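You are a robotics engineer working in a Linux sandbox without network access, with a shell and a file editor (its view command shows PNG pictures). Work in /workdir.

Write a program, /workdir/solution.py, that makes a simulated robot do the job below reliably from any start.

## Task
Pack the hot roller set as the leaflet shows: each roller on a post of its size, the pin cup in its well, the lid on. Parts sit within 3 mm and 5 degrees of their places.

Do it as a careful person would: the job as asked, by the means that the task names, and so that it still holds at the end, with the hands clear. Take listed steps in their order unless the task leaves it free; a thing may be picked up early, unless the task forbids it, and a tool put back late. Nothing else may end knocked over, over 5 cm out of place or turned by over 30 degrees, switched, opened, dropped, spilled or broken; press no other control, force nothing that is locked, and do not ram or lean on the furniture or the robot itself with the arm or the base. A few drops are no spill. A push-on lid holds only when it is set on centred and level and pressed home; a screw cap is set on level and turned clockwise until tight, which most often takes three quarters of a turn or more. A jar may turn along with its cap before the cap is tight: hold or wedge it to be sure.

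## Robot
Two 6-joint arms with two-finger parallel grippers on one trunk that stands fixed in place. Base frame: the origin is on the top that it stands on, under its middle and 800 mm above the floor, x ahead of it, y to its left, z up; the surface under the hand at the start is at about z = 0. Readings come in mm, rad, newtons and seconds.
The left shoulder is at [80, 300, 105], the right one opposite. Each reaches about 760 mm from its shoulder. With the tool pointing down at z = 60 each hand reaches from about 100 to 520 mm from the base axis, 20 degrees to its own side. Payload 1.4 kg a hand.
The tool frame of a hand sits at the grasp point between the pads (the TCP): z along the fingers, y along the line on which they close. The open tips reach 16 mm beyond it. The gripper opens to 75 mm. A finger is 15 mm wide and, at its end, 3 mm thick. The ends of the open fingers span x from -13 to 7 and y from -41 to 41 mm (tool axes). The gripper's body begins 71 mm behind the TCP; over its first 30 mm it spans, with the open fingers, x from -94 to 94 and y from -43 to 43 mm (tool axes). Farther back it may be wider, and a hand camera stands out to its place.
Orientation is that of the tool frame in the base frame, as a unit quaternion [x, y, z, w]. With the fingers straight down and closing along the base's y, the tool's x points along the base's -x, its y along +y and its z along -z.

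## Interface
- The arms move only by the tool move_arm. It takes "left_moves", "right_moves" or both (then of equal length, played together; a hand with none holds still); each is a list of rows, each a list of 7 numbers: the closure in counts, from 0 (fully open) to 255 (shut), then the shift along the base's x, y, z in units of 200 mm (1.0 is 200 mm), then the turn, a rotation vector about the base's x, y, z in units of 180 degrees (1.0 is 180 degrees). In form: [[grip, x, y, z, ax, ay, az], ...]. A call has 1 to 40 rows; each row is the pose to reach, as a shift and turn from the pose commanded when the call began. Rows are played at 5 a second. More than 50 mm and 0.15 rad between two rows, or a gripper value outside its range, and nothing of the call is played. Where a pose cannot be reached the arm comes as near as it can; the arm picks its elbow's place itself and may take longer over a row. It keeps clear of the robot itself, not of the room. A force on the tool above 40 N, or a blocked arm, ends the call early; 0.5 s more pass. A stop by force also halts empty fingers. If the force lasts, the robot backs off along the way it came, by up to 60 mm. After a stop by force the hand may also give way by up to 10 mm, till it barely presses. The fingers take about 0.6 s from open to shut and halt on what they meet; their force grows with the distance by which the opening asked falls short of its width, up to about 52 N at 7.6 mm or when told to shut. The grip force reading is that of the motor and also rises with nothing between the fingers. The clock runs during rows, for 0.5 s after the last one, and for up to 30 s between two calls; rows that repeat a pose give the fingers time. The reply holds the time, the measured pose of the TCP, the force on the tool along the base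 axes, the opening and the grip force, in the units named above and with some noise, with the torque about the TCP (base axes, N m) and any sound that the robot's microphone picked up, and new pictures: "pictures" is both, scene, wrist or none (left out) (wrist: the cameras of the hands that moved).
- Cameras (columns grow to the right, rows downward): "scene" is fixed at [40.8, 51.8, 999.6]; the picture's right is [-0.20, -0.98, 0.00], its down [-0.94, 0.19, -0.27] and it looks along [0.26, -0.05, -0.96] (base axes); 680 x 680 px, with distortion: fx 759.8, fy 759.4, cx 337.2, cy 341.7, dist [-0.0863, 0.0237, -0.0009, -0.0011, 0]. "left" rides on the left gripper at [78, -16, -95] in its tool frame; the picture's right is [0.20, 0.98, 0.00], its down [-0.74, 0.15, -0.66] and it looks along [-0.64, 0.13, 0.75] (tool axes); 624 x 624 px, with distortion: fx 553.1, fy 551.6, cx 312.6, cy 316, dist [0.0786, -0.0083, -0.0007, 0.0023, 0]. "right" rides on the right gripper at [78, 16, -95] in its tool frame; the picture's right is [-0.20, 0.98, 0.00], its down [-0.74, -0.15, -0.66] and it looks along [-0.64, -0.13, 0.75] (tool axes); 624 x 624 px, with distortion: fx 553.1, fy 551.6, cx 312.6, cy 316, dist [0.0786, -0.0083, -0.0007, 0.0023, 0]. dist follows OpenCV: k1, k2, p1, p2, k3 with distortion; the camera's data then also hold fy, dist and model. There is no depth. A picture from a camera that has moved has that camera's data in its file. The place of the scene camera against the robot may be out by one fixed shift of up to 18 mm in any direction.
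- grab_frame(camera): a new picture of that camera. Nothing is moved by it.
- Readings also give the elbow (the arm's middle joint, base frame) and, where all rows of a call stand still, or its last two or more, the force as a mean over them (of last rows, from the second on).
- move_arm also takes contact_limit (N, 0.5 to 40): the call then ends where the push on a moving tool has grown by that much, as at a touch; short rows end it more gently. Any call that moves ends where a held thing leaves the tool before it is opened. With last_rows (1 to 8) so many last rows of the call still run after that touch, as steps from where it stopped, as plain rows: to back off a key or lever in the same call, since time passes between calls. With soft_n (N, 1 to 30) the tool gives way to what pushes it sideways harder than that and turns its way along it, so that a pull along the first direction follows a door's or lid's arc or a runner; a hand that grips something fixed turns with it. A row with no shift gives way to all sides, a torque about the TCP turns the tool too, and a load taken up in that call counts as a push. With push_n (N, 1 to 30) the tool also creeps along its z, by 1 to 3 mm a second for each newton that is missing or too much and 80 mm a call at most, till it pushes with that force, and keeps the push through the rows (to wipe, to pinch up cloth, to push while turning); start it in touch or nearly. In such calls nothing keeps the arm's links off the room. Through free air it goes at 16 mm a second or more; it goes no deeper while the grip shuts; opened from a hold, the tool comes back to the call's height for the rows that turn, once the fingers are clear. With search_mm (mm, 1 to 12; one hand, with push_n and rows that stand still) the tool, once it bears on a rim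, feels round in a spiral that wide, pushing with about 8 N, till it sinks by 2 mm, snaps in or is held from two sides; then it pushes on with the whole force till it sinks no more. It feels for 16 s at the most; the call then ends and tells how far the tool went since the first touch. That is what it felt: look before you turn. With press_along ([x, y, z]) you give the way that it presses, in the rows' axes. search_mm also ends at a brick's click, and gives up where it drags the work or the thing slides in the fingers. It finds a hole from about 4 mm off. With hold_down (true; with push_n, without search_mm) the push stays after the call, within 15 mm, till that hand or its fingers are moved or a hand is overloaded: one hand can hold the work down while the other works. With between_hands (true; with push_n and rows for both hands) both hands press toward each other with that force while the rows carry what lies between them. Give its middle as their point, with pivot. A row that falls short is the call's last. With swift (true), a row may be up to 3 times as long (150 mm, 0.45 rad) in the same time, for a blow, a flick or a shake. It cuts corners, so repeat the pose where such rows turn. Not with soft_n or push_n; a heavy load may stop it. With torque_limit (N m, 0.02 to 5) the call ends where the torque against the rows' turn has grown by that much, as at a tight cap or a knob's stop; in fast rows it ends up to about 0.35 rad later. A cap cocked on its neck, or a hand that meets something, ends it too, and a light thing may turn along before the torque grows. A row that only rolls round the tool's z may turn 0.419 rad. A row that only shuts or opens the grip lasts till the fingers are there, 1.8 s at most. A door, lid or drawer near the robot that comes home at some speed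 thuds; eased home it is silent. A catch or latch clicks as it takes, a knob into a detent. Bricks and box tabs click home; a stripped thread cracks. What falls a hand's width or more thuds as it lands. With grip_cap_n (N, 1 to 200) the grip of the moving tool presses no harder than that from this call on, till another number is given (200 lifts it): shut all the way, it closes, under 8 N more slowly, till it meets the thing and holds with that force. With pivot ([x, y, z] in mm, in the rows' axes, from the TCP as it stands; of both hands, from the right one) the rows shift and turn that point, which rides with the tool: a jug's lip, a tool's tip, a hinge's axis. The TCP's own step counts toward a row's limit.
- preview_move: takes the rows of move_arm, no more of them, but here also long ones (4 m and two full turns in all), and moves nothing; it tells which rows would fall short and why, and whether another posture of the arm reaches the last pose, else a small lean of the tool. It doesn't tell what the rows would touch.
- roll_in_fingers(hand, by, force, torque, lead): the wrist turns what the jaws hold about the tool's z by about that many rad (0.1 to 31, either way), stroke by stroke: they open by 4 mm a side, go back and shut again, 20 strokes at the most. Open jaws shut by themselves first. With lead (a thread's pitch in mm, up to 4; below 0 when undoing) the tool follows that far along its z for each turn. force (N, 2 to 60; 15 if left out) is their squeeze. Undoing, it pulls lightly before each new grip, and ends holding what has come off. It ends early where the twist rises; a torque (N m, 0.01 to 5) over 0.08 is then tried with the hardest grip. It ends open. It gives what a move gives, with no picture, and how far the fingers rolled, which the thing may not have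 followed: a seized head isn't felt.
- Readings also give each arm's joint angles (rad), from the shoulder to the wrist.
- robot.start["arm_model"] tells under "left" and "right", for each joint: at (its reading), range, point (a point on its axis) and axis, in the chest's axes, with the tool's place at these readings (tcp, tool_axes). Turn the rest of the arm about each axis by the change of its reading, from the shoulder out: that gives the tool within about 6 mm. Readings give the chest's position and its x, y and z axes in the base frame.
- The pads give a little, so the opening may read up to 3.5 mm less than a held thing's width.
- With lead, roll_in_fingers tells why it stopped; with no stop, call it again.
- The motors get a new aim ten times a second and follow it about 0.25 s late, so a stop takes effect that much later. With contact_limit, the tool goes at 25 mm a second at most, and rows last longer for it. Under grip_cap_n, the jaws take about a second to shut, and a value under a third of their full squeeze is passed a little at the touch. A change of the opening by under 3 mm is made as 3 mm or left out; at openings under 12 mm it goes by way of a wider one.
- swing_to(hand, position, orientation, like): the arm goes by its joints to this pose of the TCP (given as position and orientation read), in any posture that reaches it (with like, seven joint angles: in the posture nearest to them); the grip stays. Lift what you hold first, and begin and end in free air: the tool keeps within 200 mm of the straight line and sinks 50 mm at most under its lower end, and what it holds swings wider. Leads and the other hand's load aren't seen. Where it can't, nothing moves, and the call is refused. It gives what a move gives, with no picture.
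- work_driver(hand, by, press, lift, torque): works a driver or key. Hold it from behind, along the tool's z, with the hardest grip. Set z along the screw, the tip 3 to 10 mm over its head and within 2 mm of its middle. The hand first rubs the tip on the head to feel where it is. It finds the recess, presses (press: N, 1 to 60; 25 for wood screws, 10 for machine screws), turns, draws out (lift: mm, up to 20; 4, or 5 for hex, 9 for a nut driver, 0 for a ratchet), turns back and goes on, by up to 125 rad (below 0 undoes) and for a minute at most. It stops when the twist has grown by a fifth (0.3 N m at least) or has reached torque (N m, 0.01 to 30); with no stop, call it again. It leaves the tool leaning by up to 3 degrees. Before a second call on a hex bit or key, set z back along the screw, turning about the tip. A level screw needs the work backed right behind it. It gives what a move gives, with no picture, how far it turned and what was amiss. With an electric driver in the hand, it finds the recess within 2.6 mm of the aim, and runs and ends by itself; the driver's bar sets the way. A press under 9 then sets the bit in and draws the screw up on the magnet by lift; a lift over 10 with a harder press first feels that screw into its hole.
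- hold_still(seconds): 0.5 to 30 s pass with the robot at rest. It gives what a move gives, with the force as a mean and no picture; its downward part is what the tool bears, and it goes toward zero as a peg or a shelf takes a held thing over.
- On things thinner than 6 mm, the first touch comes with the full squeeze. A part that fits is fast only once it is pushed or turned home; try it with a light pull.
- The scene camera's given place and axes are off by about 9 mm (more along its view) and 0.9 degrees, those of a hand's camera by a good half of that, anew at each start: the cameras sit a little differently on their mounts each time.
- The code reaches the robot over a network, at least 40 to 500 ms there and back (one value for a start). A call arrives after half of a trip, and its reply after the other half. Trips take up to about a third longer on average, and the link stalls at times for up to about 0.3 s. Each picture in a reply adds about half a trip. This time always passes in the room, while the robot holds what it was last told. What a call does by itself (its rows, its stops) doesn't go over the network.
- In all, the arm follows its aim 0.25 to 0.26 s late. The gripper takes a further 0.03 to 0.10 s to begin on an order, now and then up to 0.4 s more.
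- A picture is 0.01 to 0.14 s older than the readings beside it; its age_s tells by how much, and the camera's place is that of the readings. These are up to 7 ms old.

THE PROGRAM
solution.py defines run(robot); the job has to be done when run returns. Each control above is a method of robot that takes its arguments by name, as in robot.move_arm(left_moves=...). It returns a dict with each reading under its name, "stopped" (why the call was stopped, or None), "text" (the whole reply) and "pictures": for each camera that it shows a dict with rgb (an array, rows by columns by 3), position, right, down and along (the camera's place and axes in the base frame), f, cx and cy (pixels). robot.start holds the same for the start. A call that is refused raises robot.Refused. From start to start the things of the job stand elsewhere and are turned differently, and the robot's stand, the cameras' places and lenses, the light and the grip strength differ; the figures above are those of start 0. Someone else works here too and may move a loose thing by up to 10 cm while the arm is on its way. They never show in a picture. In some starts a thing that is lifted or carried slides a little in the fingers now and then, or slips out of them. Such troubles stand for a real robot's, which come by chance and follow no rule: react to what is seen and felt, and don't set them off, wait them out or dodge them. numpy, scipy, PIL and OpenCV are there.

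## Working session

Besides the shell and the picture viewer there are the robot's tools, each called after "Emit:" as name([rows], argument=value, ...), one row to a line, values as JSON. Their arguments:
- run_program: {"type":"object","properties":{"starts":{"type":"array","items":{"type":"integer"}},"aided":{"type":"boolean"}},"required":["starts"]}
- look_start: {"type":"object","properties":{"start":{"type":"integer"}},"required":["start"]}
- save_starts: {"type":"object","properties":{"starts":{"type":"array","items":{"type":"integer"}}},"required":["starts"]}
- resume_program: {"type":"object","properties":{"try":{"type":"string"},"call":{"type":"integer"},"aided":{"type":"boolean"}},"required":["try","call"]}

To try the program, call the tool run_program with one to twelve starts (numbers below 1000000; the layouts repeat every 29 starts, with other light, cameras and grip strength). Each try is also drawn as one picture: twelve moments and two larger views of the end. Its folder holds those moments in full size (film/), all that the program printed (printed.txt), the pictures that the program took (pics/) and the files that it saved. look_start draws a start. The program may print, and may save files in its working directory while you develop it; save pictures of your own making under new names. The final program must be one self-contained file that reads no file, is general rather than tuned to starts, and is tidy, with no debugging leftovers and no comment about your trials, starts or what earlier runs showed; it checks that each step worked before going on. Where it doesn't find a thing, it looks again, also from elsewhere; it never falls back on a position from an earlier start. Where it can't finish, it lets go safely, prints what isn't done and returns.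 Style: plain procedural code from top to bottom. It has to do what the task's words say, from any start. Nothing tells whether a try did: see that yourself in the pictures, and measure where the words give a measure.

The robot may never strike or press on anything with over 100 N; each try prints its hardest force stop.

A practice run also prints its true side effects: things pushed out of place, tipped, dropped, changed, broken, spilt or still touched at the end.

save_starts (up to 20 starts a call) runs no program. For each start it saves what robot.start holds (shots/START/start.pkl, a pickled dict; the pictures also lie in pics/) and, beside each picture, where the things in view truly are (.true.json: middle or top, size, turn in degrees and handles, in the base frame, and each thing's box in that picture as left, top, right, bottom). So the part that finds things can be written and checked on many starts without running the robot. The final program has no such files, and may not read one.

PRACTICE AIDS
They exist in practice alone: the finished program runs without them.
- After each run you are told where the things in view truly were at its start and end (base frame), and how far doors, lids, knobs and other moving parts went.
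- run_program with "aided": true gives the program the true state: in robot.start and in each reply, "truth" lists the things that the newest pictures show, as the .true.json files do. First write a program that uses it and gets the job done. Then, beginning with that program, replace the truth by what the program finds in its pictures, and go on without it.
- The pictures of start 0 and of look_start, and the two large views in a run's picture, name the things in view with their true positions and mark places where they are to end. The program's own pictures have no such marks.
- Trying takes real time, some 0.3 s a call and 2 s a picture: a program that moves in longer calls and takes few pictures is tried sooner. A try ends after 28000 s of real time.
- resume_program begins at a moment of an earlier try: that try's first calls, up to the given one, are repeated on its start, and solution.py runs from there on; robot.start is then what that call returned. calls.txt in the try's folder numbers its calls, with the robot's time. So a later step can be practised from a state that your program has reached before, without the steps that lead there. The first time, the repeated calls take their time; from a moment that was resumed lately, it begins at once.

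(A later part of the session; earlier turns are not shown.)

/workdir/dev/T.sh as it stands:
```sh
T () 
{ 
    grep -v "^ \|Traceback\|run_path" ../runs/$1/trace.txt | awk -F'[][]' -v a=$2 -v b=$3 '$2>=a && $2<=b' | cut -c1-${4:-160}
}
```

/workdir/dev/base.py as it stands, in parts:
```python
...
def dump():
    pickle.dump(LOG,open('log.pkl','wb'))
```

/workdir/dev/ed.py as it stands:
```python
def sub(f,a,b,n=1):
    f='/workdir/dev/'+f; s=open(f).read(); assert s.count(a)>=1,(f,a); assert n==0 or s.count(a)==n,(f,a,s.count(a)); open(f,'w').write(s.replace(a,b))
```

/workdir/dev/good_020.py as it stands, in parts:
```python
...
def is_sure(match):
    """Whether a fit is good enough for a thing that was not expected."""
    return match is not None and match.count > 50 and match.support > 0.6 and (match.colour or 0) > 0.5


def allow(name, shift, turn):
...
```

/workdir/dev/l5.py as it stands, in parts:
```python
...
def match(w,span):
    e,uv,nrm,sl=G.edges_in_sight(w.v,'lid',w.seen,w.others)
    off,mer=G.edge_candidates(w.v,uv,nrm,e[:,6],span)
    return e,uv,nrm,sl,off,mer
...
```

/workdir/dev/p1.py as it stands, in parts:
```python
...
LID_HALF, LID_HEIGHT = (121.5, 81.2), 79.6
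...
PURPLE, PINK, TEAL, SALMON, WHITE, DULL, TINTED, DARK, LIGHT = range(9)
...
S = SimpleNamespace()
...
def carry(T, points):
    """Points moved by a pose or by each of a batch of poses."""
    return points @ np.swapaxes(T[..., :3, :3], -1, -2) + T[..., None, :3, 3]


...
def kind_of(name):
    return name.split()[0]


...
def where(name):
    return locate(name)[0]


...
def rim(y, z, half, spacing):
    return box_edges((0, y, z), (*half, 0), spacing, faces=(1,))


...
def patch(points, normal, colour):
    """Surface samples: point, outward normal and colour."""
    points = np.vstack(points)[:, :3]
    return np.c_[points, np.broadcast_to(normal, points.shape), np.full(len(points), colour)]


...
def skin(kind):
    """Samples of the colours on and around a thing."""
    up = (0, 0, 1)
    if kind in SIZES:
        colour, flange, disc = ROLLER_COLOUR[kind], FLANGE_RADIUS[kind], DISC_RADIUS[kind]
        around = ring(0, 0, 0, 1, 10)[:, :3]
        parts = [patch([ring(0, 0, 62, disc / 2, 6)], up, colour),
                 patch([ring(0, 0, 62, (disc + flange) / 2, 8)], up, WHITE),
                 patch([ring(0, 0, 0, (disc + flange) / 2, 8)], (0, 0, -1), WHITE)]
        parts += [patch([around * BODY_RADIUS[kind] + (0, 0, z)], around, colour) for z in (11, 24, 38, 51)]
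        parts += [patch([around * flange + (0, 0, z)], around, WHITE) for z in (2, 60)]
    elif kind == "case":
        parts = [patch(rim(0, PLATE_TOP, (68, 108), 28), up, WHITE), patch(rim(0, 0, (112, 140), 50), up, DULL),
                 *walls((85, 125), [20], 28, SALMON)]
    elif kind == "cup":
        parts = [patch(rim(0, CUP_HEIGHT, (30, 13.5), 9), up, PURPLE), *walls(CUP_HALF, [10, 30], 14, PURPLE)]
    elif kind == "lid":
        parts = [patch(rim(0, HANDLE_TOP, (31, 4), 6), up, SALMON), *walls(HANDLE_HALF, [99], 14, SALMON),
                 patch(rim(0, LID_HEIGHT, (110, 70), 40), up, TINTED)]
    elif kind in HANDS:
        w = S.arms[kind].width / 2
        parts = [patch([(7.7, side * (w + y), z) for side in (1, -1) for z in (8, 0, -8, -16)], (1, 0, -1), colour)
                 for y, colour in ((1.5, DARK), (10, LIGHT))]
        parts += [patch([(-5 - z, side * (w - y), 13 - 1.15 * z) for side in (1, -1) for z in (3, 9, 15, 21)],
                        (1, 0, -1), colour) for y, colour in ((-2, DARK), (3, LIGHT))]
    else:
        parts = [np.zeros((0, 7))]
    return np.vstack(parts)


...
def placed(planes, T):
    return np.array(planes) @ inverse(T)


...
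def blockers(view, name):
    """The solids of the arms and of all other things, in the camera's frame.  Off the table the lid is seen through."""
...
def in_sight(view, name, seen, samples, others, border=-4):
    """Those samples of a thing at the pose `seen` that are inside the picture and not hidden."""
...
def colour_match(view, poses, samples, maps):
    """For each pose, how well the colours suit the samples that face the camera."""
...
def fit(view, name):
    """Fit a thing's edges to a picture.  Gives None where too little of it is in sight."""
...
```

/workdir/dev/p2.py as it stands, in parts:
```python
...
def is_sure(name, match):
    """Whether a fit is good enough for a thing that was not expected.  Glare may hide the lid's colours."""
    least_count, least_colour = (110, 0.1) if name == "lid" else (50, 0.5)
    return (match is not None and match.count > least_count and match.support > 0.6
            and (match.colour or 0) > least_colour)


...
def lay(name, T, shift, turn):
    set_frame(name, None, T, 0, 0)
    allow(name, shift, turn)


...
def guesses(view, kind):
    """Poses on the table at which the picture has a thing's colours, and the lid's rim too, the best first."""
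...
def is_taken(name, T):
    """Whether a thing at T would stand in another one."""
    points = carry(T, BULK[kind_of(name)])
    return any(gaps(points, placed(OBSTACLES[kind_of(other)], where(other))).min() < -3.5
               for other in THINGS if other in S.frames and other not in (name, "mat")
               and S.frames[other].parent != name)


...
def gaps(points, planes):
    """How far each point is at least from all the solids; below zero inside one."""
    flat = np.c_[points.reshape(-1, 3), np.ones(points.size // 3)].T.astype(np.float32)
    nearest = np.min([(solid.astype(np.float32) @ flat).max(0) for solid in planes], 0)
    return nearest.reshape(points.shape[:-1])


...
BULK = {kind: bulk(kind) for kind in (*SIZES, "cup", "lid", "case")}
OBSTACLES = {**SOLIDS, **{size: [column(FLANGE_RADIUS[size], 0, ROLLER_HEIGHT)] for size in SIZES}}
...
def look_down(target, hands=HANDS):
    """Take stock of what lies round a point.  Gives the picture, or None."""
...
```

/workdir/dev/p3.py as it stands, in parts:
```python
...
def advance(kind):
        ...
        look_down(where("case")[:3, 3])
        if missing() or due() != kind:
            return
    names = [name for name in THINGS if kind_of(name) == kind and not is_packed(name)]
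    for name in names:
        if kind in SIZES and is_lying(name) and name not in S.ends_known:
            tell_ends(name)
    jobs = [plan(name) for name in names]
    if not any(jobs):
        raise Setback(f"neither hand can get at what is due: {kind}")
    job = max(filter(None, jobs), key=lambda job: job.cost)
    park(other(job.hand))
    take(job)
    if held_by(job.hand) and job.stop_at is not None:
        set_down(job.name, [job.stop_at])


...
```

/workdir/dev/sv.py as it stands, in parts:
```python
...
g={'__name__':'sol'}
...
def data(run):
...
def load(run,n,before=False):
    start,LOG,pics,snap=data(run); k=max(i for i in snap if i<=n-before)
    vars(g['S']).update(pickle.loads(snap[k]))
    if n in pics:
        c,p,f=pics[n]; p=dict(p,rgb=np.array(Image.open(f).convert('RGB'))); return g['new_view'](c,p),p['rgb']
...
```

Emit:
run_program(starts=[76,77,78,79])

```text
start 76: the program ran to its end; ended at 558 s after 163 calls; force stops 0; side effects: none; picture: runs/022_start76/film.png
truly, at the start (base frame, mm): roller case middle [305.0, -161.0, 52.0], turned -90.0 degrees; large hair roller middle [225.0, 29.0, 36.0], turned -90.0 degrees; large hair roller middle [305.0, 169.0, 36.0], turned -90.0 degrees; large hair roller middle [385.0, 99.0, 36.0], turned -90.0 degrees; medium hair roller middle [76.0, 52.0, 31.0], turned 142.0 degrees; medium hair roller middle [305.0, 29.0, 36.0], turned -90.0 degrees; medium hair roller middle [385.0, 169.0, 36.0], turned -90.0 degrees; small hair roller middle [225.0, 169.0, 36.0], turned -90.0 degrees; small hair roller middle [385.0, 29.0, 36.0], turned -90.0 degrees; small hair roller middle [305.0, 99.0, 36.0], turned -90.0 degrees; pin cup middle [112.0, -23.0, 20.0],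 turned 37.0 degrees; clear roller lid middle [305.0, -426.0, 58.0], turned 180.0 degrees; grey work mat middle [305.0, -161.0, 3.0], turned -90.0 degrees; roller leaflet middle [567.0, -150.0, 133.0], turned -90.0 degrees
truly, at the end (base frame, mm): roller case middle [305.0, -161.0, 52.0], turned -90.0 degrees; large hair roller middle [349.0, -186.0, 80.0], turned -139.0 degrees; large hair roller middle [454.0, -182.0, 37.0], turned -111.0 degrees; large hair roller middle [349.0, -132.0, 80.0], turned -110.0 degrees; medium hair roller middle [76.0, 52.0, 31.0], turned 142.0 degrees; medium hair roller middle [305.0, 29.0, 36.0], turned -90.0 degrees; medium hair roller middle [385.0, 169.0, 36.0], turned -90.0 degrees; small hair roller middle [225.0, 169.0, 36.0], turned -90.0 degrees; small hair roller middle [385.0, 29.0, 36.0], turned -90.0 degrees; small hair roller middle [305.0, 99.0, 36.0], turned -90.0 degrees; pin cup middle [112.0, -23.0, 20.0], turned 37.0 degrees; clear roller lid middle [305.0, -426.0, 58.0], turned 180.0 degrees; polish lid middle [230.0, -790.0, 15.0], turned -90.0 degrees; polish tin middle [230.0, -790.0, 8.0], turned -90.0 degrees; polish dauber middle [220.0, -880.0, 37.0], turned -90.0 degrees; shoe brush middle [325.0, -850.0, 20.0], turned -85.0 degrees
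DROP large roller 3 [ 60.  20. 133.]
Setback: the large roller 3 has left the fingers
Setback: neither hand can get at what is due: large
Setback: neither hand can get at what is due: large
Setback: neither hand can get at what is due: large
Setback: neither hand can get at what is due: large
Setback: neither hand can get at what is due: large
Setback: neither hand can get at what is due: large
Not done: large roller 3, medium roller 1, medium roller 2, medium roller 3, small roller 1, small roller 2, small roller 3, cup, lid
calls 163 pics 48 packed 2 setbacks 7

start 77: the program ran to its end; ended at 763 s after 305 calls; force stops 0; side effects: none; picture: runs/022_start77/film.png
truly, at the start (base frame, mm): roller case middle [303.0, 50.0, 52.0], turned -90.0 degrees; large hair roller middle [223.0, 240.0, 36.0], turned -90.0 degrees; large hair roller middle [303.0, 380.0, 36.0], turned -90.0 degrees; large hair roller middle [383.0, 310.0, 36.0], turned -90.0 degrees; medium hair roller middle [45.0, 155.0, 31.0], turned -122.0 degrees; medium hair roller middle [303.0, 240.0, 36.0], turned -90.0 degrees; medium hair roller middle [383.0, 380.0, 36.0], turned -90.0 degrees; small hair roller middle [223.0, 380.0, 36.0], turned -90.0 degrees; small hair roller middle [383.0, 240.0, 36.0], turned -90.0 degrees; small hair roller middle [303.0, 310.0, 36.0], turned -90.0 degrees; pin cup middle [119.0, 118.0, 23.0], turned 80.0 degrees; clear roller lid middle [303.0, -215.0, 58.0], turned 180.0 degrees; grey work mat middle [303.0, 50.0, 3.0], turned -90.0 degrees; roller leaflet middle [567.0, 50.0, 133.0], turned -90.0 degrees; polish lid middle [230.0, -590.0, 15.0], turned -90.0 degrees; polish tin middle [230.0, -590.0, 8.0], turned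 -90.0 degrees
truly, at the end (base frame, mm): roller case middle [303.0, 50.0, 52.0], turned -90.0 degrees; large hair roller middle [347.0, 135.0, 80.0], turned -140.0 degrees; large hair roller middle [347.0, 80.0, 80.0], turned -149.0 degrees; large hair roller middle [347.0, 25.0, 80.0], turned -130.0 degrees; medium hair roller middle [299.0, 80.0, 80.0], turned -70.0 degrees; medium hair roller middle [299.0, 25.0, 80.0], turned -100.0 degrees; medium hair roller middle [299.0, 135.0, 80.0], turned -102.0 degrees; small hair roller middle [257.0, 135.0, 80.0], turned -90.0 degrees; small hair roller middle [257.0, 25.0, 80.0], turned -100.0 degrees; small hair roller middle [257.0, 80.0, 80.0], turned 180.0 degrees; pin cup middle [304.0, -33.0, 69.0], turned -90.0 degrees; clear roller lid middle [304.0, 50.0, 94.0], turned -90.0 degrees; polish lid middle [230.0, -590.0, 15.0], turned -90.0 degrees; polish tin middle [230.0, -590.0, 8.0], turned -90.0 degrees; polish dauber middle [220.0, -680.0, 37.0], turned -90.0 degrees; shoe brush middle [325.0, -650.0, 20.0], turned -85.0 degrees
Setback: out of reach
Setback: out of reach
DROP medium roller 3 [-220.  -43.  117.]
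Setback: the medium roller 3 has left the fingers
The set is packed.
calls 305 pics 67 packed 11 setbacks 3

start 78: the program ran to its end; ended at 198 s after 66 calls; force stops 0; side effects: none; picture: runs/022_start78/film.png
truly, at the start (base frame, mm): roller case middle [303.0, -150.0, 52.0], turned -90.0 degrees; large hair roller middle [223.0, 40.0, 36.0], turned -90.0 degrees; large hair roller middle [303.0, 180.0, 36.0], turned -90.0 degrees; large hair roller middle [383.0, 110.0, 36.0], turned -90.0 degrees; medium hair roller middle [223.0, 110.0, 36.0], turned -90.0 degrees; medium hair roller middle [303.0, 40.0, 36.0], turned -90.0 degrees; medium hair roller middle [383.0, 180.0, 36.0], turned -90.0 degrees; small hair roller middle [223.0, 180.0, 36.0], turned -90.0 degrees; small hair roller middle [383.0, 40.0, 36.0], turned -90.0 degrees; small hair roller middle [303.0, 110.0, 36.0], turned -90.0 degrees; pin cup middle [181.0, -80.0, 25.0], turned -180.0 degrees; clear roller lid middle [303.0, -415.0, 58.0], turned -180.0 degrees; grey work mat middle [303.0, -150.0, 3.0], turned -90.0 degrees; roller leaflet middle [567.0, -150.0, 133.0], turned -90.0 degrees; second bench drawer middle [108.0, -308.0, -127.0], slid to 0.0 (shut 0.0, open 340.0)
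truly, at the end (base frame, mm): roller case middle [303.0, -150.0, 52.0], turned -90.0 degrees; large hair roller middle [223.0, 40.0, 36.0], turned -90.0 degrees; large hair roller middle [347.0, -175.0, 80.0], turned -100.0 degrees; large hair roller middle [347.0, -120.0, 80.0], turned -50.0 degrees; medium hair roller middle [223.0, 110.0, 36.0], turned -90.0 degrees; medium hair roller middle [303.0, 40.0, 36.0], turned -90.0 degrees; small hair roller middle [223.0, 180.0, 36.0], turned -90.0 degrees; small hair roller middle [383.0, 40.0, 36.0], turned -90.0 degrees; small hair roller middle [303.0, 110.0, 36.0], turned -90.0 degrees; pin cup middle [181.0, -80.0, 25.0], turned -180.0 degrees; clear roller lid middle [303.0, -415.0, 58.0], turned -180.0 degrees; polish lid middle [230.0, -790.0, 15.0], turned -90.0 degrees; polish tin middle [230.0, -790.0, 8.0], turned -90.0 degrees; polish dauber middle [220.0, -880.0, 37.0], turned -90.0 degrees; shoe brush middle [325.0, -850.0, 20.0], turned -85.0 degrees; boot lace end middle [544.0, -761.0, 181.0]
truly, parts that move: second bench drawer slides from 0 (shut) to 340 (open) mm: 0 at the start, 0 to 0 on the way, 0 at the end
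Setback: neither hand can get at what is due: large
Setback: neither hand can get at what is due: large
Setback: neither hand can get at what is due: large
Setback: neither hand can get at what is due: large
Setback: neither hand can get at what is due: large
Setback: neither hand can get at what is due: large
Not done: large roller 1, medium roller 1, medium roller 2, medium roller 3, small roller 1, small roller 2, small roller 3, cup, lid
calls 66 pics 18 packed 2 setbacks 6

start 79: the program ran to its end; ended at 928 s after 351 calls; force stops 0; side effects: none; picture: runs/022_start79/film.png
truly, at the start (base frame, mm): roller case middle [303.0, -150.0, 52.0], turned -90.0 degrees; large hair roller middle [223.0, 40.0, 36.0], turned -90.0 degrees; large hair roller middle [303.0, 180.0, 36.0], turned -90.0 degrees; large hair roller middle [383.0, 110.0, 36.0], turned -90.0 degrees; medium hair roller middle [84.0, 16.0, 31.0], turned 15.0 degrees; medium hair roller middle [303.0, 40.0, 36.0], turned -90.0 degrees; medium hair roller middle [383.0, 180.0, 36.0], turned -90.0 degrees; small hair roller middle [223.0, 180.0, 36.0], turned -90.0 degrees; small hair roller middle [383.0, 40.0, 36.0], turned -90.0 degrees; small hair roller middle [303.0, 110.0, 36.0], turned -90.0 degrees; pin cup middle [181.0, -80.0, 25.0], turned -180.0 degrees; clear roller lid middle [303.0, -415.0, 58.0], turned -180.0 degrees; grey work mat middle [303.0, -150.0, 3.0], turned -90.0 degrees; roller leaflet middle [572.0, -147.0, 133.0], turned -90.0 degrees
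truly, at the end (base frame, mm): roller case middle [303.0, -150.0, 52.0], turned -90.0 degrees; large hair roller middle [347.0, -175.0, 80.0], turned -154.0 degrees; large hair roller middle [347.0, -120.0, 80.0], turned -113.0 degrees; large hair roller middle [347.0, -65.0, 80.0], turned -109.0 degrees; medium hair roller middle [299.0, -175.0, 80.0], turned -52.0 degrees; medium hair roller middle [299.0, -65.0, 80.0], turned -109.0 degrees; medium hair roller middle [299.0, -120.0, 80.0], turned -125.0 degrees; small hair roller middle [257.0, -175.0, 80.0], turned -146.0 degrees; small hair roller middle [257.0, -120.0, 80.0], turned 155.0 degrees; small hair roller middle [257.0, -65.0, 80.0], turned 140.0 degrees; pin cup middle [304.0, -233.0, 69.0], turned 90.0 degrees; clear roller lid middle [303.0, -150.0, 94.0], turned -90.0 degrees; polish lid middle [230.0, -790.0, 15.0], turned -90.0 degrees; polish tin middle [230.0, -790.0, 8.0], turned -90.0 degrees; polish dauber middle [220.0, -880.0, 37.0], turned -90.0 degrees; shoe brush middle [325.0, -850.0, 20.0], turned -85.0 degrees
DROP medium roller 3 [ 51. 173. 129.]
Setback: the medium roller 3 has left the fingers
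DROP medium roller 1 [ -2. 189.  80.]
Setback: the medium roller 1 has left the fingers
DROP small roller 1 [ 82. 192.  79.]
Setback: the small roller 1 has left the fingers
DROP small roller 2 [ -0. 260.  97.]
Setback: the small roller 2 has left the fingers
Setback: stopped in row 3 (right hand): the held thing left the tool; the commanded pose is now the measured one
The set is packed.
calls 351 pics 78 packed 11 setbacks 5
```

```bash
cd /workdir/dev; export OMP_NUM_THREADS=1 OPENBLAS_NUM_THREADS=1; . ./T.sh; T 022_start78 0 70 170 | grep -v "^\S* travel" | head -60; grep -h -B7 -A2 "SETBACK in.*out of reach" ../runs/022_start77/trace.txt | cut -c1-200
```

```text
[3] stock left camera missing ce l1 l2 l3 m1 m2 m3 s1 s2 s3 cp ld False packed 0
[5] find left camera ce[302,-150,5]
[5] find left camera m1[300,40,5] cp[179,-82,5]
[5] stock left camera missing l1 l2 l3 m2 m3 s1 s2 s3 ld True packed 0
[7] look left ok ce mt BAD 
[9] look left ok ce mt BAD 
[11] look left ok ce mt BAD 
[15] look right ok ce mt BAD 
[17] look right ok ce mt m1 BAD 
[19] look right ok ce mt BAD 
[21] find right camera l1[222,40,5] l2[381,110,5] s1[382,41,5] s2[302,110,5]
[21] stock right camera missing l3 m2 m3 s3 ld True packed 0
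[23] find right camera l3[302,180,5] m2[222,110,5] m3[381,181,5] s3[221,180,5] ld[282,-4,5]
[23] stock right camera missing  True packed 0
[23] SEARCHED
[23] plan large roller 1 None
[23] plan large roller 2 [381.7 110.7   5. ] left cost 4.4 gap 9 pitch 30 None
[23] plan large roller 3 [301.7 180.3   5. ] left cost 3.4 gap 9 pitch 30 None
[28] look left ok  BAD 
[28] follow large roller 2 True l2:116/.76/.71/1.0 None [380.9 111.7   4.9  -0.1   0.   -0. ]
[28]   settle err [1.4 0.7 4.1 0.7 0.4 0.3] sag [ 0.1 -0.1 -0.  -0.2 -0.1 -0. ] F[ 1.3 -0.1  0.9] w54.0 t101.4
[29]   glide  [380.9 111.7  54.9] err [ 0.5  1.1  0.9 -0.4  0.3 -0.1] F[-3.1  0.9 -0.4] w54.0 t104.4
[29]   settle err [ 0.5  1.1  0.9  0.3 -0.2  0.2] sag [ 0.1 -0.  -0.  -0.2 -0.1 -0. ] F[-3.1  0.9 -0.4] w54.0 t104.4
[30] grip (0, 28) F[ 0.4  0.3 -0.4] w34.8 t106.6
[31]   glide  [381.5 112.8  81.2] err [-1.3  0.4 -2.8  0.1  0.1 -0.1] F[ 3.2 -0.4 -0.2] w34.8 t108.6
[31] == take large roller 2 None ['large roller 2', None]
[33] look left ok ce mt BAD 
[33] follow large roller 2 True l2:129/.77/.75/.8 left [ 25.8  -0.2  44.6 -29.7   0.6   0. ]
[34]   glide  [ 345.9 -120.   155.8] err [-1.8  1.  -5.2  0.2  1.1  0.2] F[-1.4  2.9 -2.6] w34.8 t115.7
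[35] look left ok ce mt BAD 
[35] follow large roller 2 True l2:129/.77/.75/.8 left [ 25.8  -0.2  44.6 -29.8   0.5   0. ]
[38]   settle err [ 0.  -0.1  0.7  0.9 -0.4 -3.6] sag [ 0.  -0.1 -0.3 -0.3  0.1 -0.2] F[-2.   3.6 -2.9] w34.8 t120.8
[39]   DIP [-0.1  0.9 37.7  0.3 -0.1 -0.3] F[ 0.2 -3.1 -0.4] w34.8 t124.1
[40]   glide PRESS [ 345.9 -119.8   98.6] err [-0.3  0.4  2.8 -0.   0.3  0.1] F[ 2.8 -5.   3.4] w34.8 t126.7
[41] grip (43.0,) F[-1.7  3.1 -1.4] w42.8 t128.1
[43] look left ok ce mt BAD 
[43] follow large roller 2 True l2:104/.78/.72/.9 case [44.1 30.2 44.4 -0.5 -0.4 39.9]
[43] == seat large roller 2 True [None, None]
[43] plan large roller 1 None
[43] plan large roller 3 [301.4 180.6   5. ] right cost 7.2 gap 9 pitch 30 None
[48] look right ok mt m3 s2 BAD 
[48] follow large roller 3 True l3:110/.80/.76/.9 None [301.8 180.9   5.2   0.2  -0.3   0. ]
[49]   settle err [-0.6  0.8  0.9 -0.9 -0.  -0.1] sag [-0.   0.1 -0.2 -0.   0.1 -0.1] F[-3.3 -7.1 -2.9] w54.0 t154.4
[50]   glide  [301.5 180.7  55.2] err [-0.5 -0.9 -6.1  0.6  0.6 -0.2] F[-0.8 -0.2  0.2] w54.0 t156.6
[51]   settle err [-0.2 -0.3 -3.5 -0.6  0.1 -0.1] sag [-0.1 -0.2 -0.1 -0.1  0.  -0.1] F[2.3 8.  1.1] w54.0 t157.9
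[52] grip (0, 28) F[1.  2.2 1.3] w35.1 t160.1
[53]   glide  [301.  180.5  76.7] err [-0.2  0.4  5.8 -0.3 -0.5  0.2] F[ 0.3  1.1 -0.3] w35.1 t162.1
[53] == take large roller 3 None [None, 'large roller 3']
[55] look right ok ce l2 BAD 
[55] follow large roller 3 True l3:131/.74/.72/.9 right [ 24.3   0.3  39.2 -29.4  -0.5  -0. ]
[56]   glide  [ 348.6 -173.3  150.2] err [-0.5 -0.6 -0.5  0.3  0.4  0. ] F[0.2 0.2 0.3] w35.1 t169.7
[57] look right ok ce l2 BAD 
[57] follow large roller 3 True l3:131/.77/.76/.8 right [ 24.3   0.3  39.1 -29.4  -0.5  -0. ]
[59]   settle err [ 0.1 -0.2 -0.7 -0.1  0.5 -0.8] sag [-0.1 -0.1  0.  -0.3 -0.1 -0.1] F[-0.8 -0.5  0.1] w35.1 t173.2
[60]   DIP [-2.2 -1.6 40.1 -0.2  0.4  0. ] F[1.2 1.1 0.2] w35.1 t175.7
[61]   glide PRESS [ 348.6 -172.7   93. ] err [-2.7 -1.2  1.2  0.1  0.9  0. ] F[-0.8 -0.5  6.3] w35.1 t178.5
[62] grip (43.0,) F[ 0.1  0.6 -1.1] w43.1 t179.9
[64] look right ok l2 BAD 
[64] follow large roller 3 True l3:111/.82/.78/.9 case [ 41.2 -25.5  43.    0.1   0.1 -10.1]
[64] == seat large roller 3 True [None, None]
[83] plan medium roller 3 [ 39.7 158.1   0. ] right cost 2.0 gap 9 pitch 20 None
[85] travel left [166.1 591.1 180. ] err [-0.2  2.8  1.3  0.1 -0.3 -0.1] F[-0.1  0.8  0.3] w43.1 t252.2
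[87] travel right [ 39.7 158.   90. ] err [-0.3 -2.  -2.4 -0.   0.4  0.3] F[-0.1 -1.1 -0.9] w47.0 t264.7
[88] look right ok mt s3 BAD 
[88] follow medium roller 3 True m3:139/.78/.75/.9 None [ 40.4 157.7  -0.    0.2  -0.1  -0. ]
[88]   settle err [-1.5  0.3  3.9 -0.   0.4  0.2] sag [-0.  -0.1 -0.1  0.  -0.  -0. ] F[-0.1 -1.1 -0.9] w47.0 t264.7
[89] TEXT right hand out of reach, approached as far as the arm can: row 4 (row 4: the arm would meet the robot's body; short by 4.0 mm and 0.0 rad)
[89] SETBACK in glide out of reach
[90] RECOVERED
[90] plan medium roller 1 [297.1 242.1   4.9] left cost 1.1 gap 9 pitch 10 None
[90] plan medium roller 2 [377.5 381.6   4.9] left cost 1.1 gap 9 pitch 10 None
[90] plan medium roller 3 [ 40.4 157.7  -0. ] right cost 2.1 gap 9 pitch 15 None
[91] travel right [ 40.3 157.5  90. ] err [-1.5 -1.4 -0.9  0.8  0.3 -0.3] F[ 1.  -5.5 -1.8] w47.0 t274.6
[92] look right ok  BAD 
[92] follow medium roller 3 True m3:142/.77/.75/.9 None [ 39.9 159.1  -0.    0.2  -0.   -0. ]
[93]   settle err [-0.3 -0.4 -5.8  0.7 -1.1  0.4] sag [-0.1  0.2 -1.1  1.1 -0.3 -0.2] F[ 0.  -2.  -0.9] w47.0 t276.5
[94] TEXT right hand out of reach, approached as far as the arm can: row 2 (row 2: the arm would meet the robot's body; short by 7.0 mm and 0.0 rad)
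[94] SETBACK in glide out of reach
[95] RECOVERED
[95] plan medium roller 1 [297.2 242.1   4.9] left cost 1.1 gap 9 pitch 10 None
```

```bash
cd /workdir/dev; export OMP_NUM_THREADS=1 OPENBLAS_NUM_THREADS=1; cat > m9.py <<'E'
from sv import *
G=g['SimpleNamespace'](**g); S=G.S
out=[]
runs=[os.path.basename(d) for d in sorted(glob.glob('/workdir/runs/0[12][0259]_start*')) if os.path.basename(d)[:3] in('015','019','020','022')]
for run in runs[int(sys.argv[1])::2]:
    start,LOG,pics,snap=data(run); tr=open(f'/workdir/runs/{run}/trace.txt').read()
    import re
    for n in sorted({int(x) for x in re.findall(r'\[(\d+)\] stock [lr]',tr)})[:12]:
        if n not in pics: continue
        v,rgb=load(run,n)
        if 'case' not in S.frames or ('lid' in S.frames and S.frames['lid'].parent): continue
        S.frames.pop('lid',None); true=G.where('case')[:3,3]+(0,-265,0)
        for T in G.guesses(v,'lid'):
            G.lay('lid',T,3,7*G.DEG); m=G.fit(v,'lid'); del S.frames['lid']
            if m and m.support>.45:
                P=G.where(v.camera)@m.pose; out.append((run,n,np.linalg.norm(P[:3,3]-true),m.count,m.support,m.weakest,m.colour or 0))
pickle.dump(out,open(f'/tmp/lf{sys.argv[1]}.pkl','wb'))
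E
python3 m9.py 0 & python3 m9.py 1; wait; python3 - <<'E'
import pickle
o=sum((pickle.load(open(f'/tmp/lf{k}.pkl','rb')) for k in (0,1)),[])
f=lambda x:f"{x[0][-2:]}:{x[1]} d{x[2]:.0f} n{x[3]} q{x[4]:.2f} w{x[5]:.2f} c{x[6]:.2f}"
print('FALSE',' | '.join(f(x) for x in sorted([x for x in o if x[2]>9],key=lambda x:-x[4])[:24]))
best={}
for x in o:
    if x[2]<=9 and x[4]>best.get(x[:2],(0,)*5)[4]: best[x[:2]]=x
print('TRUE',' | '.join(f(x) for x in sorted(best.values(),key=lambda x:x[4])))
E
python3 sv.py 022_start78:23
```

```text
FALSE 32:231 d253 n163 q0.73 w0.62 c0.07 | 79:204 d323 n124 q0.71 w0.64 c0.01 | 73:23 d307 n68 q0.70 w0.51 c0.31 | 65:215 d251 n102 q0.70 w0.66 c0.03 | 75:22 d311 n52 q0.70 w0.44 c0.49 | 70:193 d274 n125 q0.69 w0.62 c0.00 | 70:28 d112 n81 q0.68 w0.46 c0.00 | 66:25 d410 n207 q0.68 w0.66 c0.51 | 63:214 d279 n114 q0.68 w0.65 c0.43 | 68:198 d278 n124 q0.67 w0.64 c0.22 | 69:204 d277 n120 q0.67 w0.64 c0.01 | 79:157 d269 n143 q0.66 w0.50 c0.38 | 77:274 d278 n122 q0.66 w0.65 c0.00 | 79:37 d403 n115 q0.66 w0.59 c0.44 | 73:30 d136 n115 q0.65 w0.58 c0.56 | 63:210 d311 n98 q0.65 w0.48 c0.51 | 79:204 d324 n154 q0.65 w0.64 c0.30 | 64:221 d281 n108 q0.65 w0.64 c0.34 | 75:45 d528 n125 q0.65 w0.59 c0.21 | 67:191 d236 n111 q0.65 w0.47 c0.05 | 69:30 d13 n174 q0.64 w0.35 c0.55 | 64:225 d277 n105 q0.64 w0.61 c0.20 | 63:214 d283 n103 q0.64 w0.60 c0.25 | 72:46 d11 n161 q0.63 w0.39 c0.45
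TRUE 72:40 d1 n152 q0.69 w0.67 c0.22 | 66:38 d4 n211 q0.70 w0.68 c0.93 | 72:46 d2 n158 q0.72 w0.61 c0.35 | 53:21 d4 n161 q0.74 w0.73 c0.95 | 75:33 d2 n200 q0.74 w0.70 c0.92 | 53:28 d4 n152 q0.75 w0.73 c0.97 | 65:33 d1 n224 q0.75 w0.72 c0.88 | 73:32 d2 n195 q0.75 w0.69 c0.95 | 68:19 d3 n153 q0.75 w0.73 c0.84 | 70:30 d1 n212 q0.75 w0.70 c0.89 | 32:42 d2 n187 q0.75 w0.69 c0.79 | 76:36 d3 n206 q0.77 w0.74 c0.91 | 72:36 d1 n226 q0.77 w0.74 c0.36 | 79:32 d4 n214 q0.77 w0.76 c0.83 | 62:36 d1 n222 q0.78 w0.75 c0.94 | 68:26 d3 n181 q0.79 w0.75 c0.90 | 42:28 d1 n148 q0.80 w0.78 c0.61 | 42:26 d1 n172 q0.80 w0.76 c0.98 | 53:30 d4 n127 q0.80 w0.78 c1.00 | 32:30 d2 n181 q0.80 w0.79 c0.92 | 67:35 d2 n115 q0.81 w0.71 c0.99 | 74:35 d1 n141 q0.81 w0.73 c1.00 | 71:26 d2 n138 q0.81 w0.79 c0.82 | 77:19 d1 n168 q0.81 w0.79 c0.92 | 64:27 d2 n104 q0.81 w0.78 c0.43 | 76:62 d3 n97 q0.81 w0.78 c0.59 | 76:53 d2 n130 q0.81 w0.79 c0.93 | 63:19 d2 n79 q0.81 w0.63 c0.96 | 77:26 d0 n141 q0.82 w0.80 c0.79 | 69:30 d1 n156 q0.82 w0.79 c0.81 | 68:30 d4 n58 q0.86 w0.79 c0.94 | 64:35 d3 n159 q0.86 w0.83 c0.79
```

View /tmp/a.png

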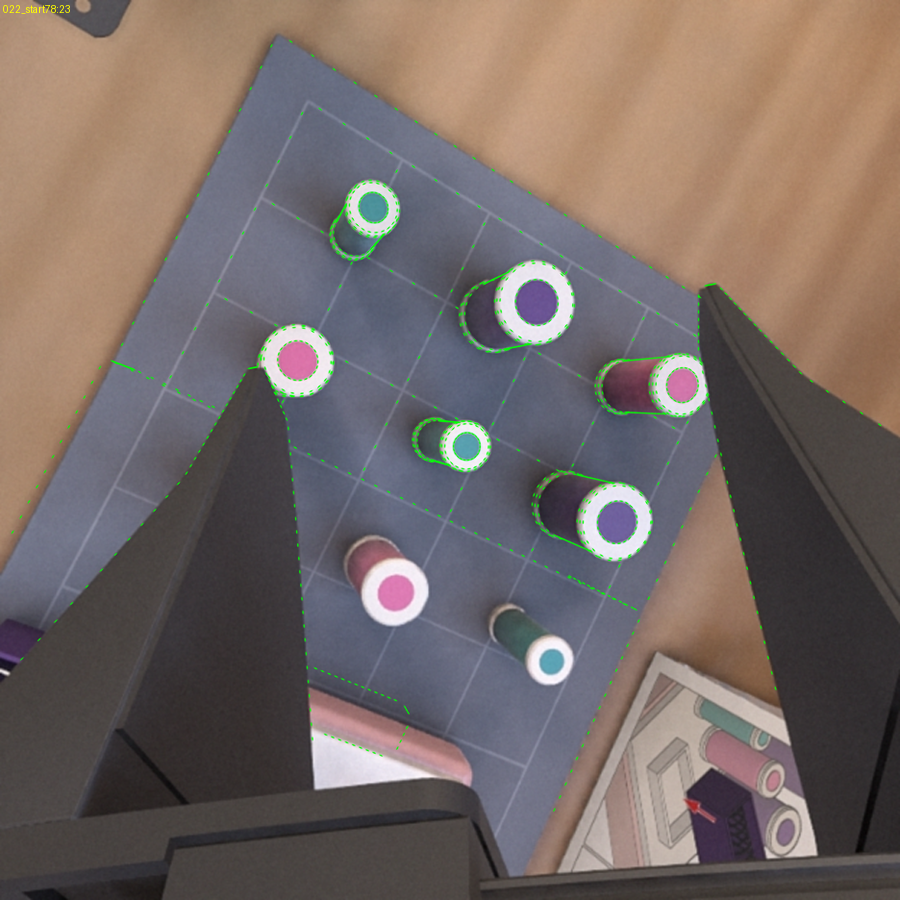

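```bash
cd /workdir/dev; export OMP_NUM_THREADS=1 OPENBLAS_NUM_THREADS=1; sed -i 's/P=G.where(v.camera)@m.pose; out.append((run,n,np.linalg.norm(P\[:3,3\]-true),m.count,m.support,m.weakest,m.colour or 0))/P=G.where(v.camera)@m.pose; out.append((run,n,np.linalg.norm(P[:3,3]-true),m.count,m.support,m.weakest,m.colour or 0,m.pose))/' m9.py; python3 m9.py 0 & python3 m9.py 1; wait; cat > m10.py <<'E'
from sv import *
G=g['SimpleNamespace'](**g); S=G.S
o=sum((pickle.load(open(f'/tmp/lf{k}.pkl','rb')) for k in (0,1)),[])
best={}
for x in o:
    if x[2]<=9 and x[4]>best.get(x[:2],(0,)*5)[4]: best[x[:2]]=x
def feat(x):
    v,rgb=load(x[0],x[1]); S.frames.pop('lid',None); oth=G.blockers(v,'lid')
    top=G.patch(G.rim(0,80,(112,72),20)+G.rim(0,80,(75,40),20),(0,0,1),G.TINTED); top=G.in_sight(v,'lid',x[7],top,oth)
    t=G.colour_match(v,x[7][None],top,v.colours)[0] if len(top) else -1
    h=G.in_sight(v,'lid',x[7],G.skin('lid')[G.skin('lid')[:,6]==G.SALMON],oth); hs=G.colour_match(v,x[7][None],h,v.colours)[0] if len(h) else -1
    h[:,6]=G.WHITE; hw=G.colour_match(v,x[7][None],h,v.colours)[0] if len(h) else -1
    return f"{x[0][-2:]}:{x[1]} d{x[2]:.0f} n{x[3]} q{x[4]:.2f} w{x[5]:.2f} t{t:.2f}({len(top)}) s{hs:.1f} w{hw:.1f}".replace('0.','.')
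print('FALSE',' | '.join(feat(x) for x in sorted([x for x in o if x[2]>9 and x[4]>.6],key=lambda x:-x[4])))
print('TRUE',' | '.join(feat(x) for x in sorted(best.values(),key=lambda x:x[4])))
E
python3 m10.py
```

```text
FALSE 32:231 d253 n163 q.73 w.62 t.02(34) s.1 w.3 | 79:204 d323 n124 q.71 w.64 t.10(38) s.0 w.8 | 73:23 d307 n68 q.70 w.51 t.20(20) s-1.0 w-1.0 | 65:215 d251 n102 q.70 w.66 t.00(31) s.0 w.2 | 75:22 d311 n52 q.70 w.44 t.04(18) s.7 w.1 | 70:193 d274 n125 q.69 w.62 t.03(40) s.0 w.4 | 70:28 d112 n81 q.68 w.46 t.12(18) s-1.0 w-1.0 | 66:25 d410 n207 q.68 w.66 t.00(38) s.7 w.1 | 63:214 d279 n114 q.68 w.65 t.29(34) s.4 w.7 | 68:198 d278 n124 q.67 w.64 t.07(32) s.3 w.6 | 69:204 d277 n120 q.67 w.64 t.00(34) s.0 w.2 | 79:157 d269 n143 q.66 w.50 t.11(27) s.5 w.4 | 77:274 d278 n122 q.66 w.65 t.07(35) s.0 w.6 | 79:37 d403 n115 q.66 w.59 t.06(31) s.6 w.5 | 73:30 d136 n115 q.65 w.58 t.18(21) s.7 w.0 | 63:210 d311 n98 q.65 w.48 t.39(29) s.5 w.7 | 79:204 d324 n154 q.65 w.64 t.16(40) s.4 w.9 | 64:221 d281 n108 q.65 w.64 t.03(30) s.5 w.6 | 75:45 d528 n125 q.65 w.59 t.04(25) s.2 w.1 | 67:191 d236 n111 q.65 w.47 t.04(37) s.0 w.5 | 69:30 d13 n174 q.64 w.35 t.36(37) s.7 w.6 | 64:225 d277 n105 q.64 w.61 t.11(32) s.3 w.7 | 63:214 d283 n103 q.64 w.60 t.48(39) s.0 w1.0 | 72:46 d11 n161 q.63 w.39 t.97(32) s.3 w.7 | 63:206 d282 n99 q.63 w.59 t.50(39) s.0 w1.0 | 32:231 d191 n104 q.63 w.50 t.16(30) s.0 w.6 | 69:28 d98 n86 q.63 w.47 t.07(26) s-1.0 w-1.0 | 77:34 d43 n87 q.63 w.30 t.36(25) s.0 w.5 | 77:34 d77 n65 q.62 w.57 t.29(18) s.0 w.4 | 78:23 d411 n119 q.62 w.58 t.06(32) s1.0 w.1 | 65:5 d446 n84 q.62 w.61 t.07(19) s.3 w.0 | 69:23 d411 n131 q.62 w.56 t.09(35) s1.0 w.0 | 75:38 d414 n117 q.62 w.49 t.06(28) s.9 w.0 | 75:5 d490 n60 q.62 w.37 t.02(17) s.4 w.6 | 79:23 d479 n41 q.61 w.30 t.32(12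) s.0 w.0 | 74:27 d22 n110 q.61 w.49 t.38(23) s.5 w.0 | 63:26 d9 n125 q.61 w.52 t.61(17) s.9 w.3 | 68:21 d288 n62 q.61 w.41 t.20(23) s1.0 w.0 | 79:204 d363 n137 q.61 w.50 t.04(49) s.4 w.9 | 67:191 d198 n98 q.61 w.38 t.04(33) s.0 w.3 | 67:199 d275 n134 q.60 w.26 t.16(33) s.1 w.6 | 64:204 d284 n99 q.60 w.56 t.15(35) s.0 w.7 | 76:62 d164 n195 q.60 w.54 t.20(45) s.0 w.5 | 64:221 d247 n88 q.60 w.54 t.20(37) s.0 w1.0 | 68:21 d426 n67 q.60 w.56 t.00(18) s.0 w.0
TRUE 72:40 d1 n152 q.69 w.67 t.90(37) s.0 w1.0 | 66:38 d4 n211 q.70 w.68 t.77(59) s1.0 w.5 | 72:46 d2 n158 q.72 w.61 t.95(32) s.2 w.8 | 53:21 d4 n161 q.74 w.73 t.87(35) s1.0 w.2 | 75:33 d2 n200 q.74 w.70 t.93(53) s.9 w.8 | 53:28 d4 n152 q.75 w.73 t.89(20) s1.0 w.3 | 65:33 d1 n224 q.75 w.72 t.68(58) s1.0 w.9 | 73:32 d2 n195 q.75 w.69 t.80(40) s1.0 w.0 | 68:19 d3 n153 q.75 w.73 t.52(27) s.9 w.3 | 70:30 d1 n212 q.75 w.70 t.63(44) s1.0 w.0 | 32:42 d2 n187 q.75 w.69 t.71(35) s1.0 w.5 | 76:36 d3 n206 q.77 w.74 t.74(61) s1.0 w.8 | 72:36 d1 n226 q.77 w.74 t.86(61) s.1 w.9 | 79:32 d4 n214 q.77 w.76 t.50(58) s1.0 w.8 | 62:36 d1 n222 q.78 w.75 t.78(60) s1.0 w.6 | 68:26 d3 n181 q.79 w.75 t.69(37) s1.0 w.9 | 42:28 d1 n148 q.80 w.78 t.90(52) s.4 w1.0 | 42:26 d1 n172 q.80 w.76 t.95(24) s1.0 w.6 | 53:30 d4 n127 q.80 w.78 t.96(43) s1.0 w.5 | 32:30 d2 n181 q.80 w.79 t.80(38) s1.0 w.4 | 67:35 d2 n115 q.81 w.71 t.94(40) s1.0 w.6 | 74:35 d1 n141 q.81 w.73 t.90(49) s1.0 w.0 | 71:26 d2 n138 q.81 w.79 t.48(30) s1.0 w.9 | 77:19 d1 n168 q.81 w.79 t.74(39) s1.0 w.5 | 64:27 d2 n104 q.81 w.78 t.51(27) s-1.0 w-1.0 | 76:62 d3 n97 q.81 w.78 t.54(26) s1.0 w.3 | 76:53 d2 n130 q.81 w.79 t.79(32) s1.0 w.5 | 63:19 d2 n79 q.81 w.63 t.88(24) s-1.0 w-1.0 | 77:26 d0 n141 q.82 w.80 t.80(28) s-1.0 w-1.0 | 69:30 d1 n156 q.82 w.79 t.54(33) s1.0 w.6 | 68:30 d4 n58 q.86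 w.79 t.79(23) s1.0 w.4 | 64:35 d3 n159 q.86 w.83 t.37(55) s1.0 w.7
```

```bash
cd /workdir/dev; export OMP_NUM_THREADS=1 OPENBLAS_NUM_THREADS=1; python3 - <<'E'
from ed import sub
sub('p1.py','''patch(rim(0, LID_HEIGHT, (110, 70), 40), up, TINTED)]''','''patch(rim(0, LID_HEIGHT, (112, 72), 14) + rim(0, LID_HEIGHT, (75, 40), 14), up, TINTED)]''')
sub('p2.py','''    """Whether a fit is good enough for a thing that was not expected.  Glare may hide the lid's colours."""
    least_count, least_colour = (110, 0.1) if name == "lid" else (50, 0.5)
    return (match is not None and match.count > least_count and match.support > 0.6
            and (match.colour or 0) > least_colour)
''','''    """Whether a fit is good enough for a thing that was not expected."""
    least = 0.66 if name == "lid" else 0.6
    return match is not None and match.count > 50 and match.support > least and (match.colour or 0) > 0.5
''')
sub('p2.py','''    points = carry(T, BULK[kind_of(name)])
    return any(gaps(points, placed(OBSTACLES[kind_of(other)], where(other))).min() < -3.5
               for other in THINGS if other in S.frames and other not in (name, "mat")
               and S.frames[other].parent != name)
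''','''    here = (kind_of(name), T)
    others = [(kind_of(other), where(other)) for other in THINGS
              if other in S.frames and other not in (name, "mat") and S.frames[other].parent != name]
    return any(gaps(carry(A, BULK[a]), placed(OBSTACLES[b], B)).min() < -3.5
               for there in others for (a, A), (b, B) in ((here, there), (there, here)))
''')
sub('p3.py','''    if not any(jobs):
        raise''','''    if not any(jobs):
        look_down(where(names[0])[:3, 3])
        raise''')
E
. ./T.sh; T 022_start76 95 170 150 | grep -v "travel\|stock" | head -30; python3 -c "
from PIL import Image
im=Image.open('../runs/022_start76/film.png'); print(im.size)"; ls ../runs/022_start76/film
```

```text
[123] look scene ok ce mt l1 l2 m1 m2 m3 s1 s2 s3 cp ld BAD 
[123] find scene camera l3[422,-175,19]LYING
[123] SEARCHED
[126] look right ok ce mt l1 l2 m1 s1 s2 BAD 
[126] follow large roller 3 False l3:140/.52/.49/.9 None [ 422.2 -175.5   19.     3.5   82.4   -3.5]
[128] look right ok ce mt ld BAD 
[128] follow large roller 3 True l3:73/.60/.50/.7 None [ 422.4 -174.3   18.5    4.1   80.2   -4.2]
[128] ENDS large roller 3 [ 1.  -0.1  0.2]
[128] plan large roller 1 [225.   31.    5.1] right cost 0.7 gap 9 pitch 10 None
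[128] plan large roller 2 [384.6 102.5   4.9] right cost 2.0 gap 9 pitch 25 None
[128] plan large roller 3 None
[130] look right ok mt m2 s1 BAD 
[130] follow large roller 2 True l2:132/.75/.70/.9 None [384.6 102.4   4.9   0.2  -0.2   0. ]
[130]   settle err [ 0.9 -0.9 -1.9 -0.7  0.2 -0.1] sag [ 0.1  0.1  0.  -0.1 -0.1 -0.2] F[-1.1 -1.8 -2.1] w54.1 t477.8
[131]   glide  [384.3 102.3  54.9] err [ 0.6 -0.1 -3.7 -0.1  0.3 -0. ] F[3.3 4.7 1.2] w54.1 t480.3
[131]   settle err [ 0.6 -0.1 -3.7 -0.2  0.3  0. ] sag [ 0.1 -0.1  0.  -0.1 -0.1 -0.2] F[3.3 4.7 1.2] w54.1 t480.3
[132] grip (0, 28) F[3.1 3.3 1. ] w34.7 t482.3
[133]   glide  [385.2 102.4  76.3] err [-0.4 -0.1 -1.3  0.   0.1  0. ] F[2.  2.6 1.3] w34.7 t484.0
[133] == take large roller 2 None [None, 'large roller 2']
[135] look right ok ce mt s1 BAD 
[135] follow large roller 2 True l2:129/.75/.71/.9 right [ 20.   -0.1  41.5 -24.6  -0.1  -0. ]
[136]   glide  [ 350.7 -127.   150.1] err [-1.9  0.1 -1.2 -0.1  0.3 -0.1] F[ 0.4 -1.2 -0.2] w34.7 t490.3
[137] look right ok ce mt s1 BAD 
[137] follow large roller 2 True l2:129/.76/.71/.9 right [ 20.   -0.2  41.4 -24.5  -0.   -0. ]
[140]   settle err [ 0.3  0.1 -1.1 -0.4 -0.1 -2. ] sag [-0.  -0.   0.  -0.1 -0.  -0.1] F[0.9 0.9 0.6] w34.7 t495.2
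[141]   DIP [-0.9 -0.7 40.7 -0.1 -0.  -0.2] F[1.5 1.9 1.5] w34.7 t497.8
[142]   glide PRESS [ 351.3 -127.2   92.9] err [-0.2 -0.6  2.6  0.1  0.1  0.1] F[-0.4  1.1  5.7] w34.7 t500.4
[143] grip (43.0,) F[-0.1 -0.1  0.3] w42.5 t501.6
[145] look right ok ce mt s1 BAD 
[145] follow large roller 2 True l2:127/.77/.72/.9 case [ 44.3  29.6  44.3   0.2  -0.4 -20.2]
(1280, 1000)
00_0s.png
01_28s.png
02_61s.png
03_94s.png
04_128s.png
05_173s.png
06_206s.png
07_270s.png
08_326s.png
09_390s.png
10_478s.png
11_558s.png
```

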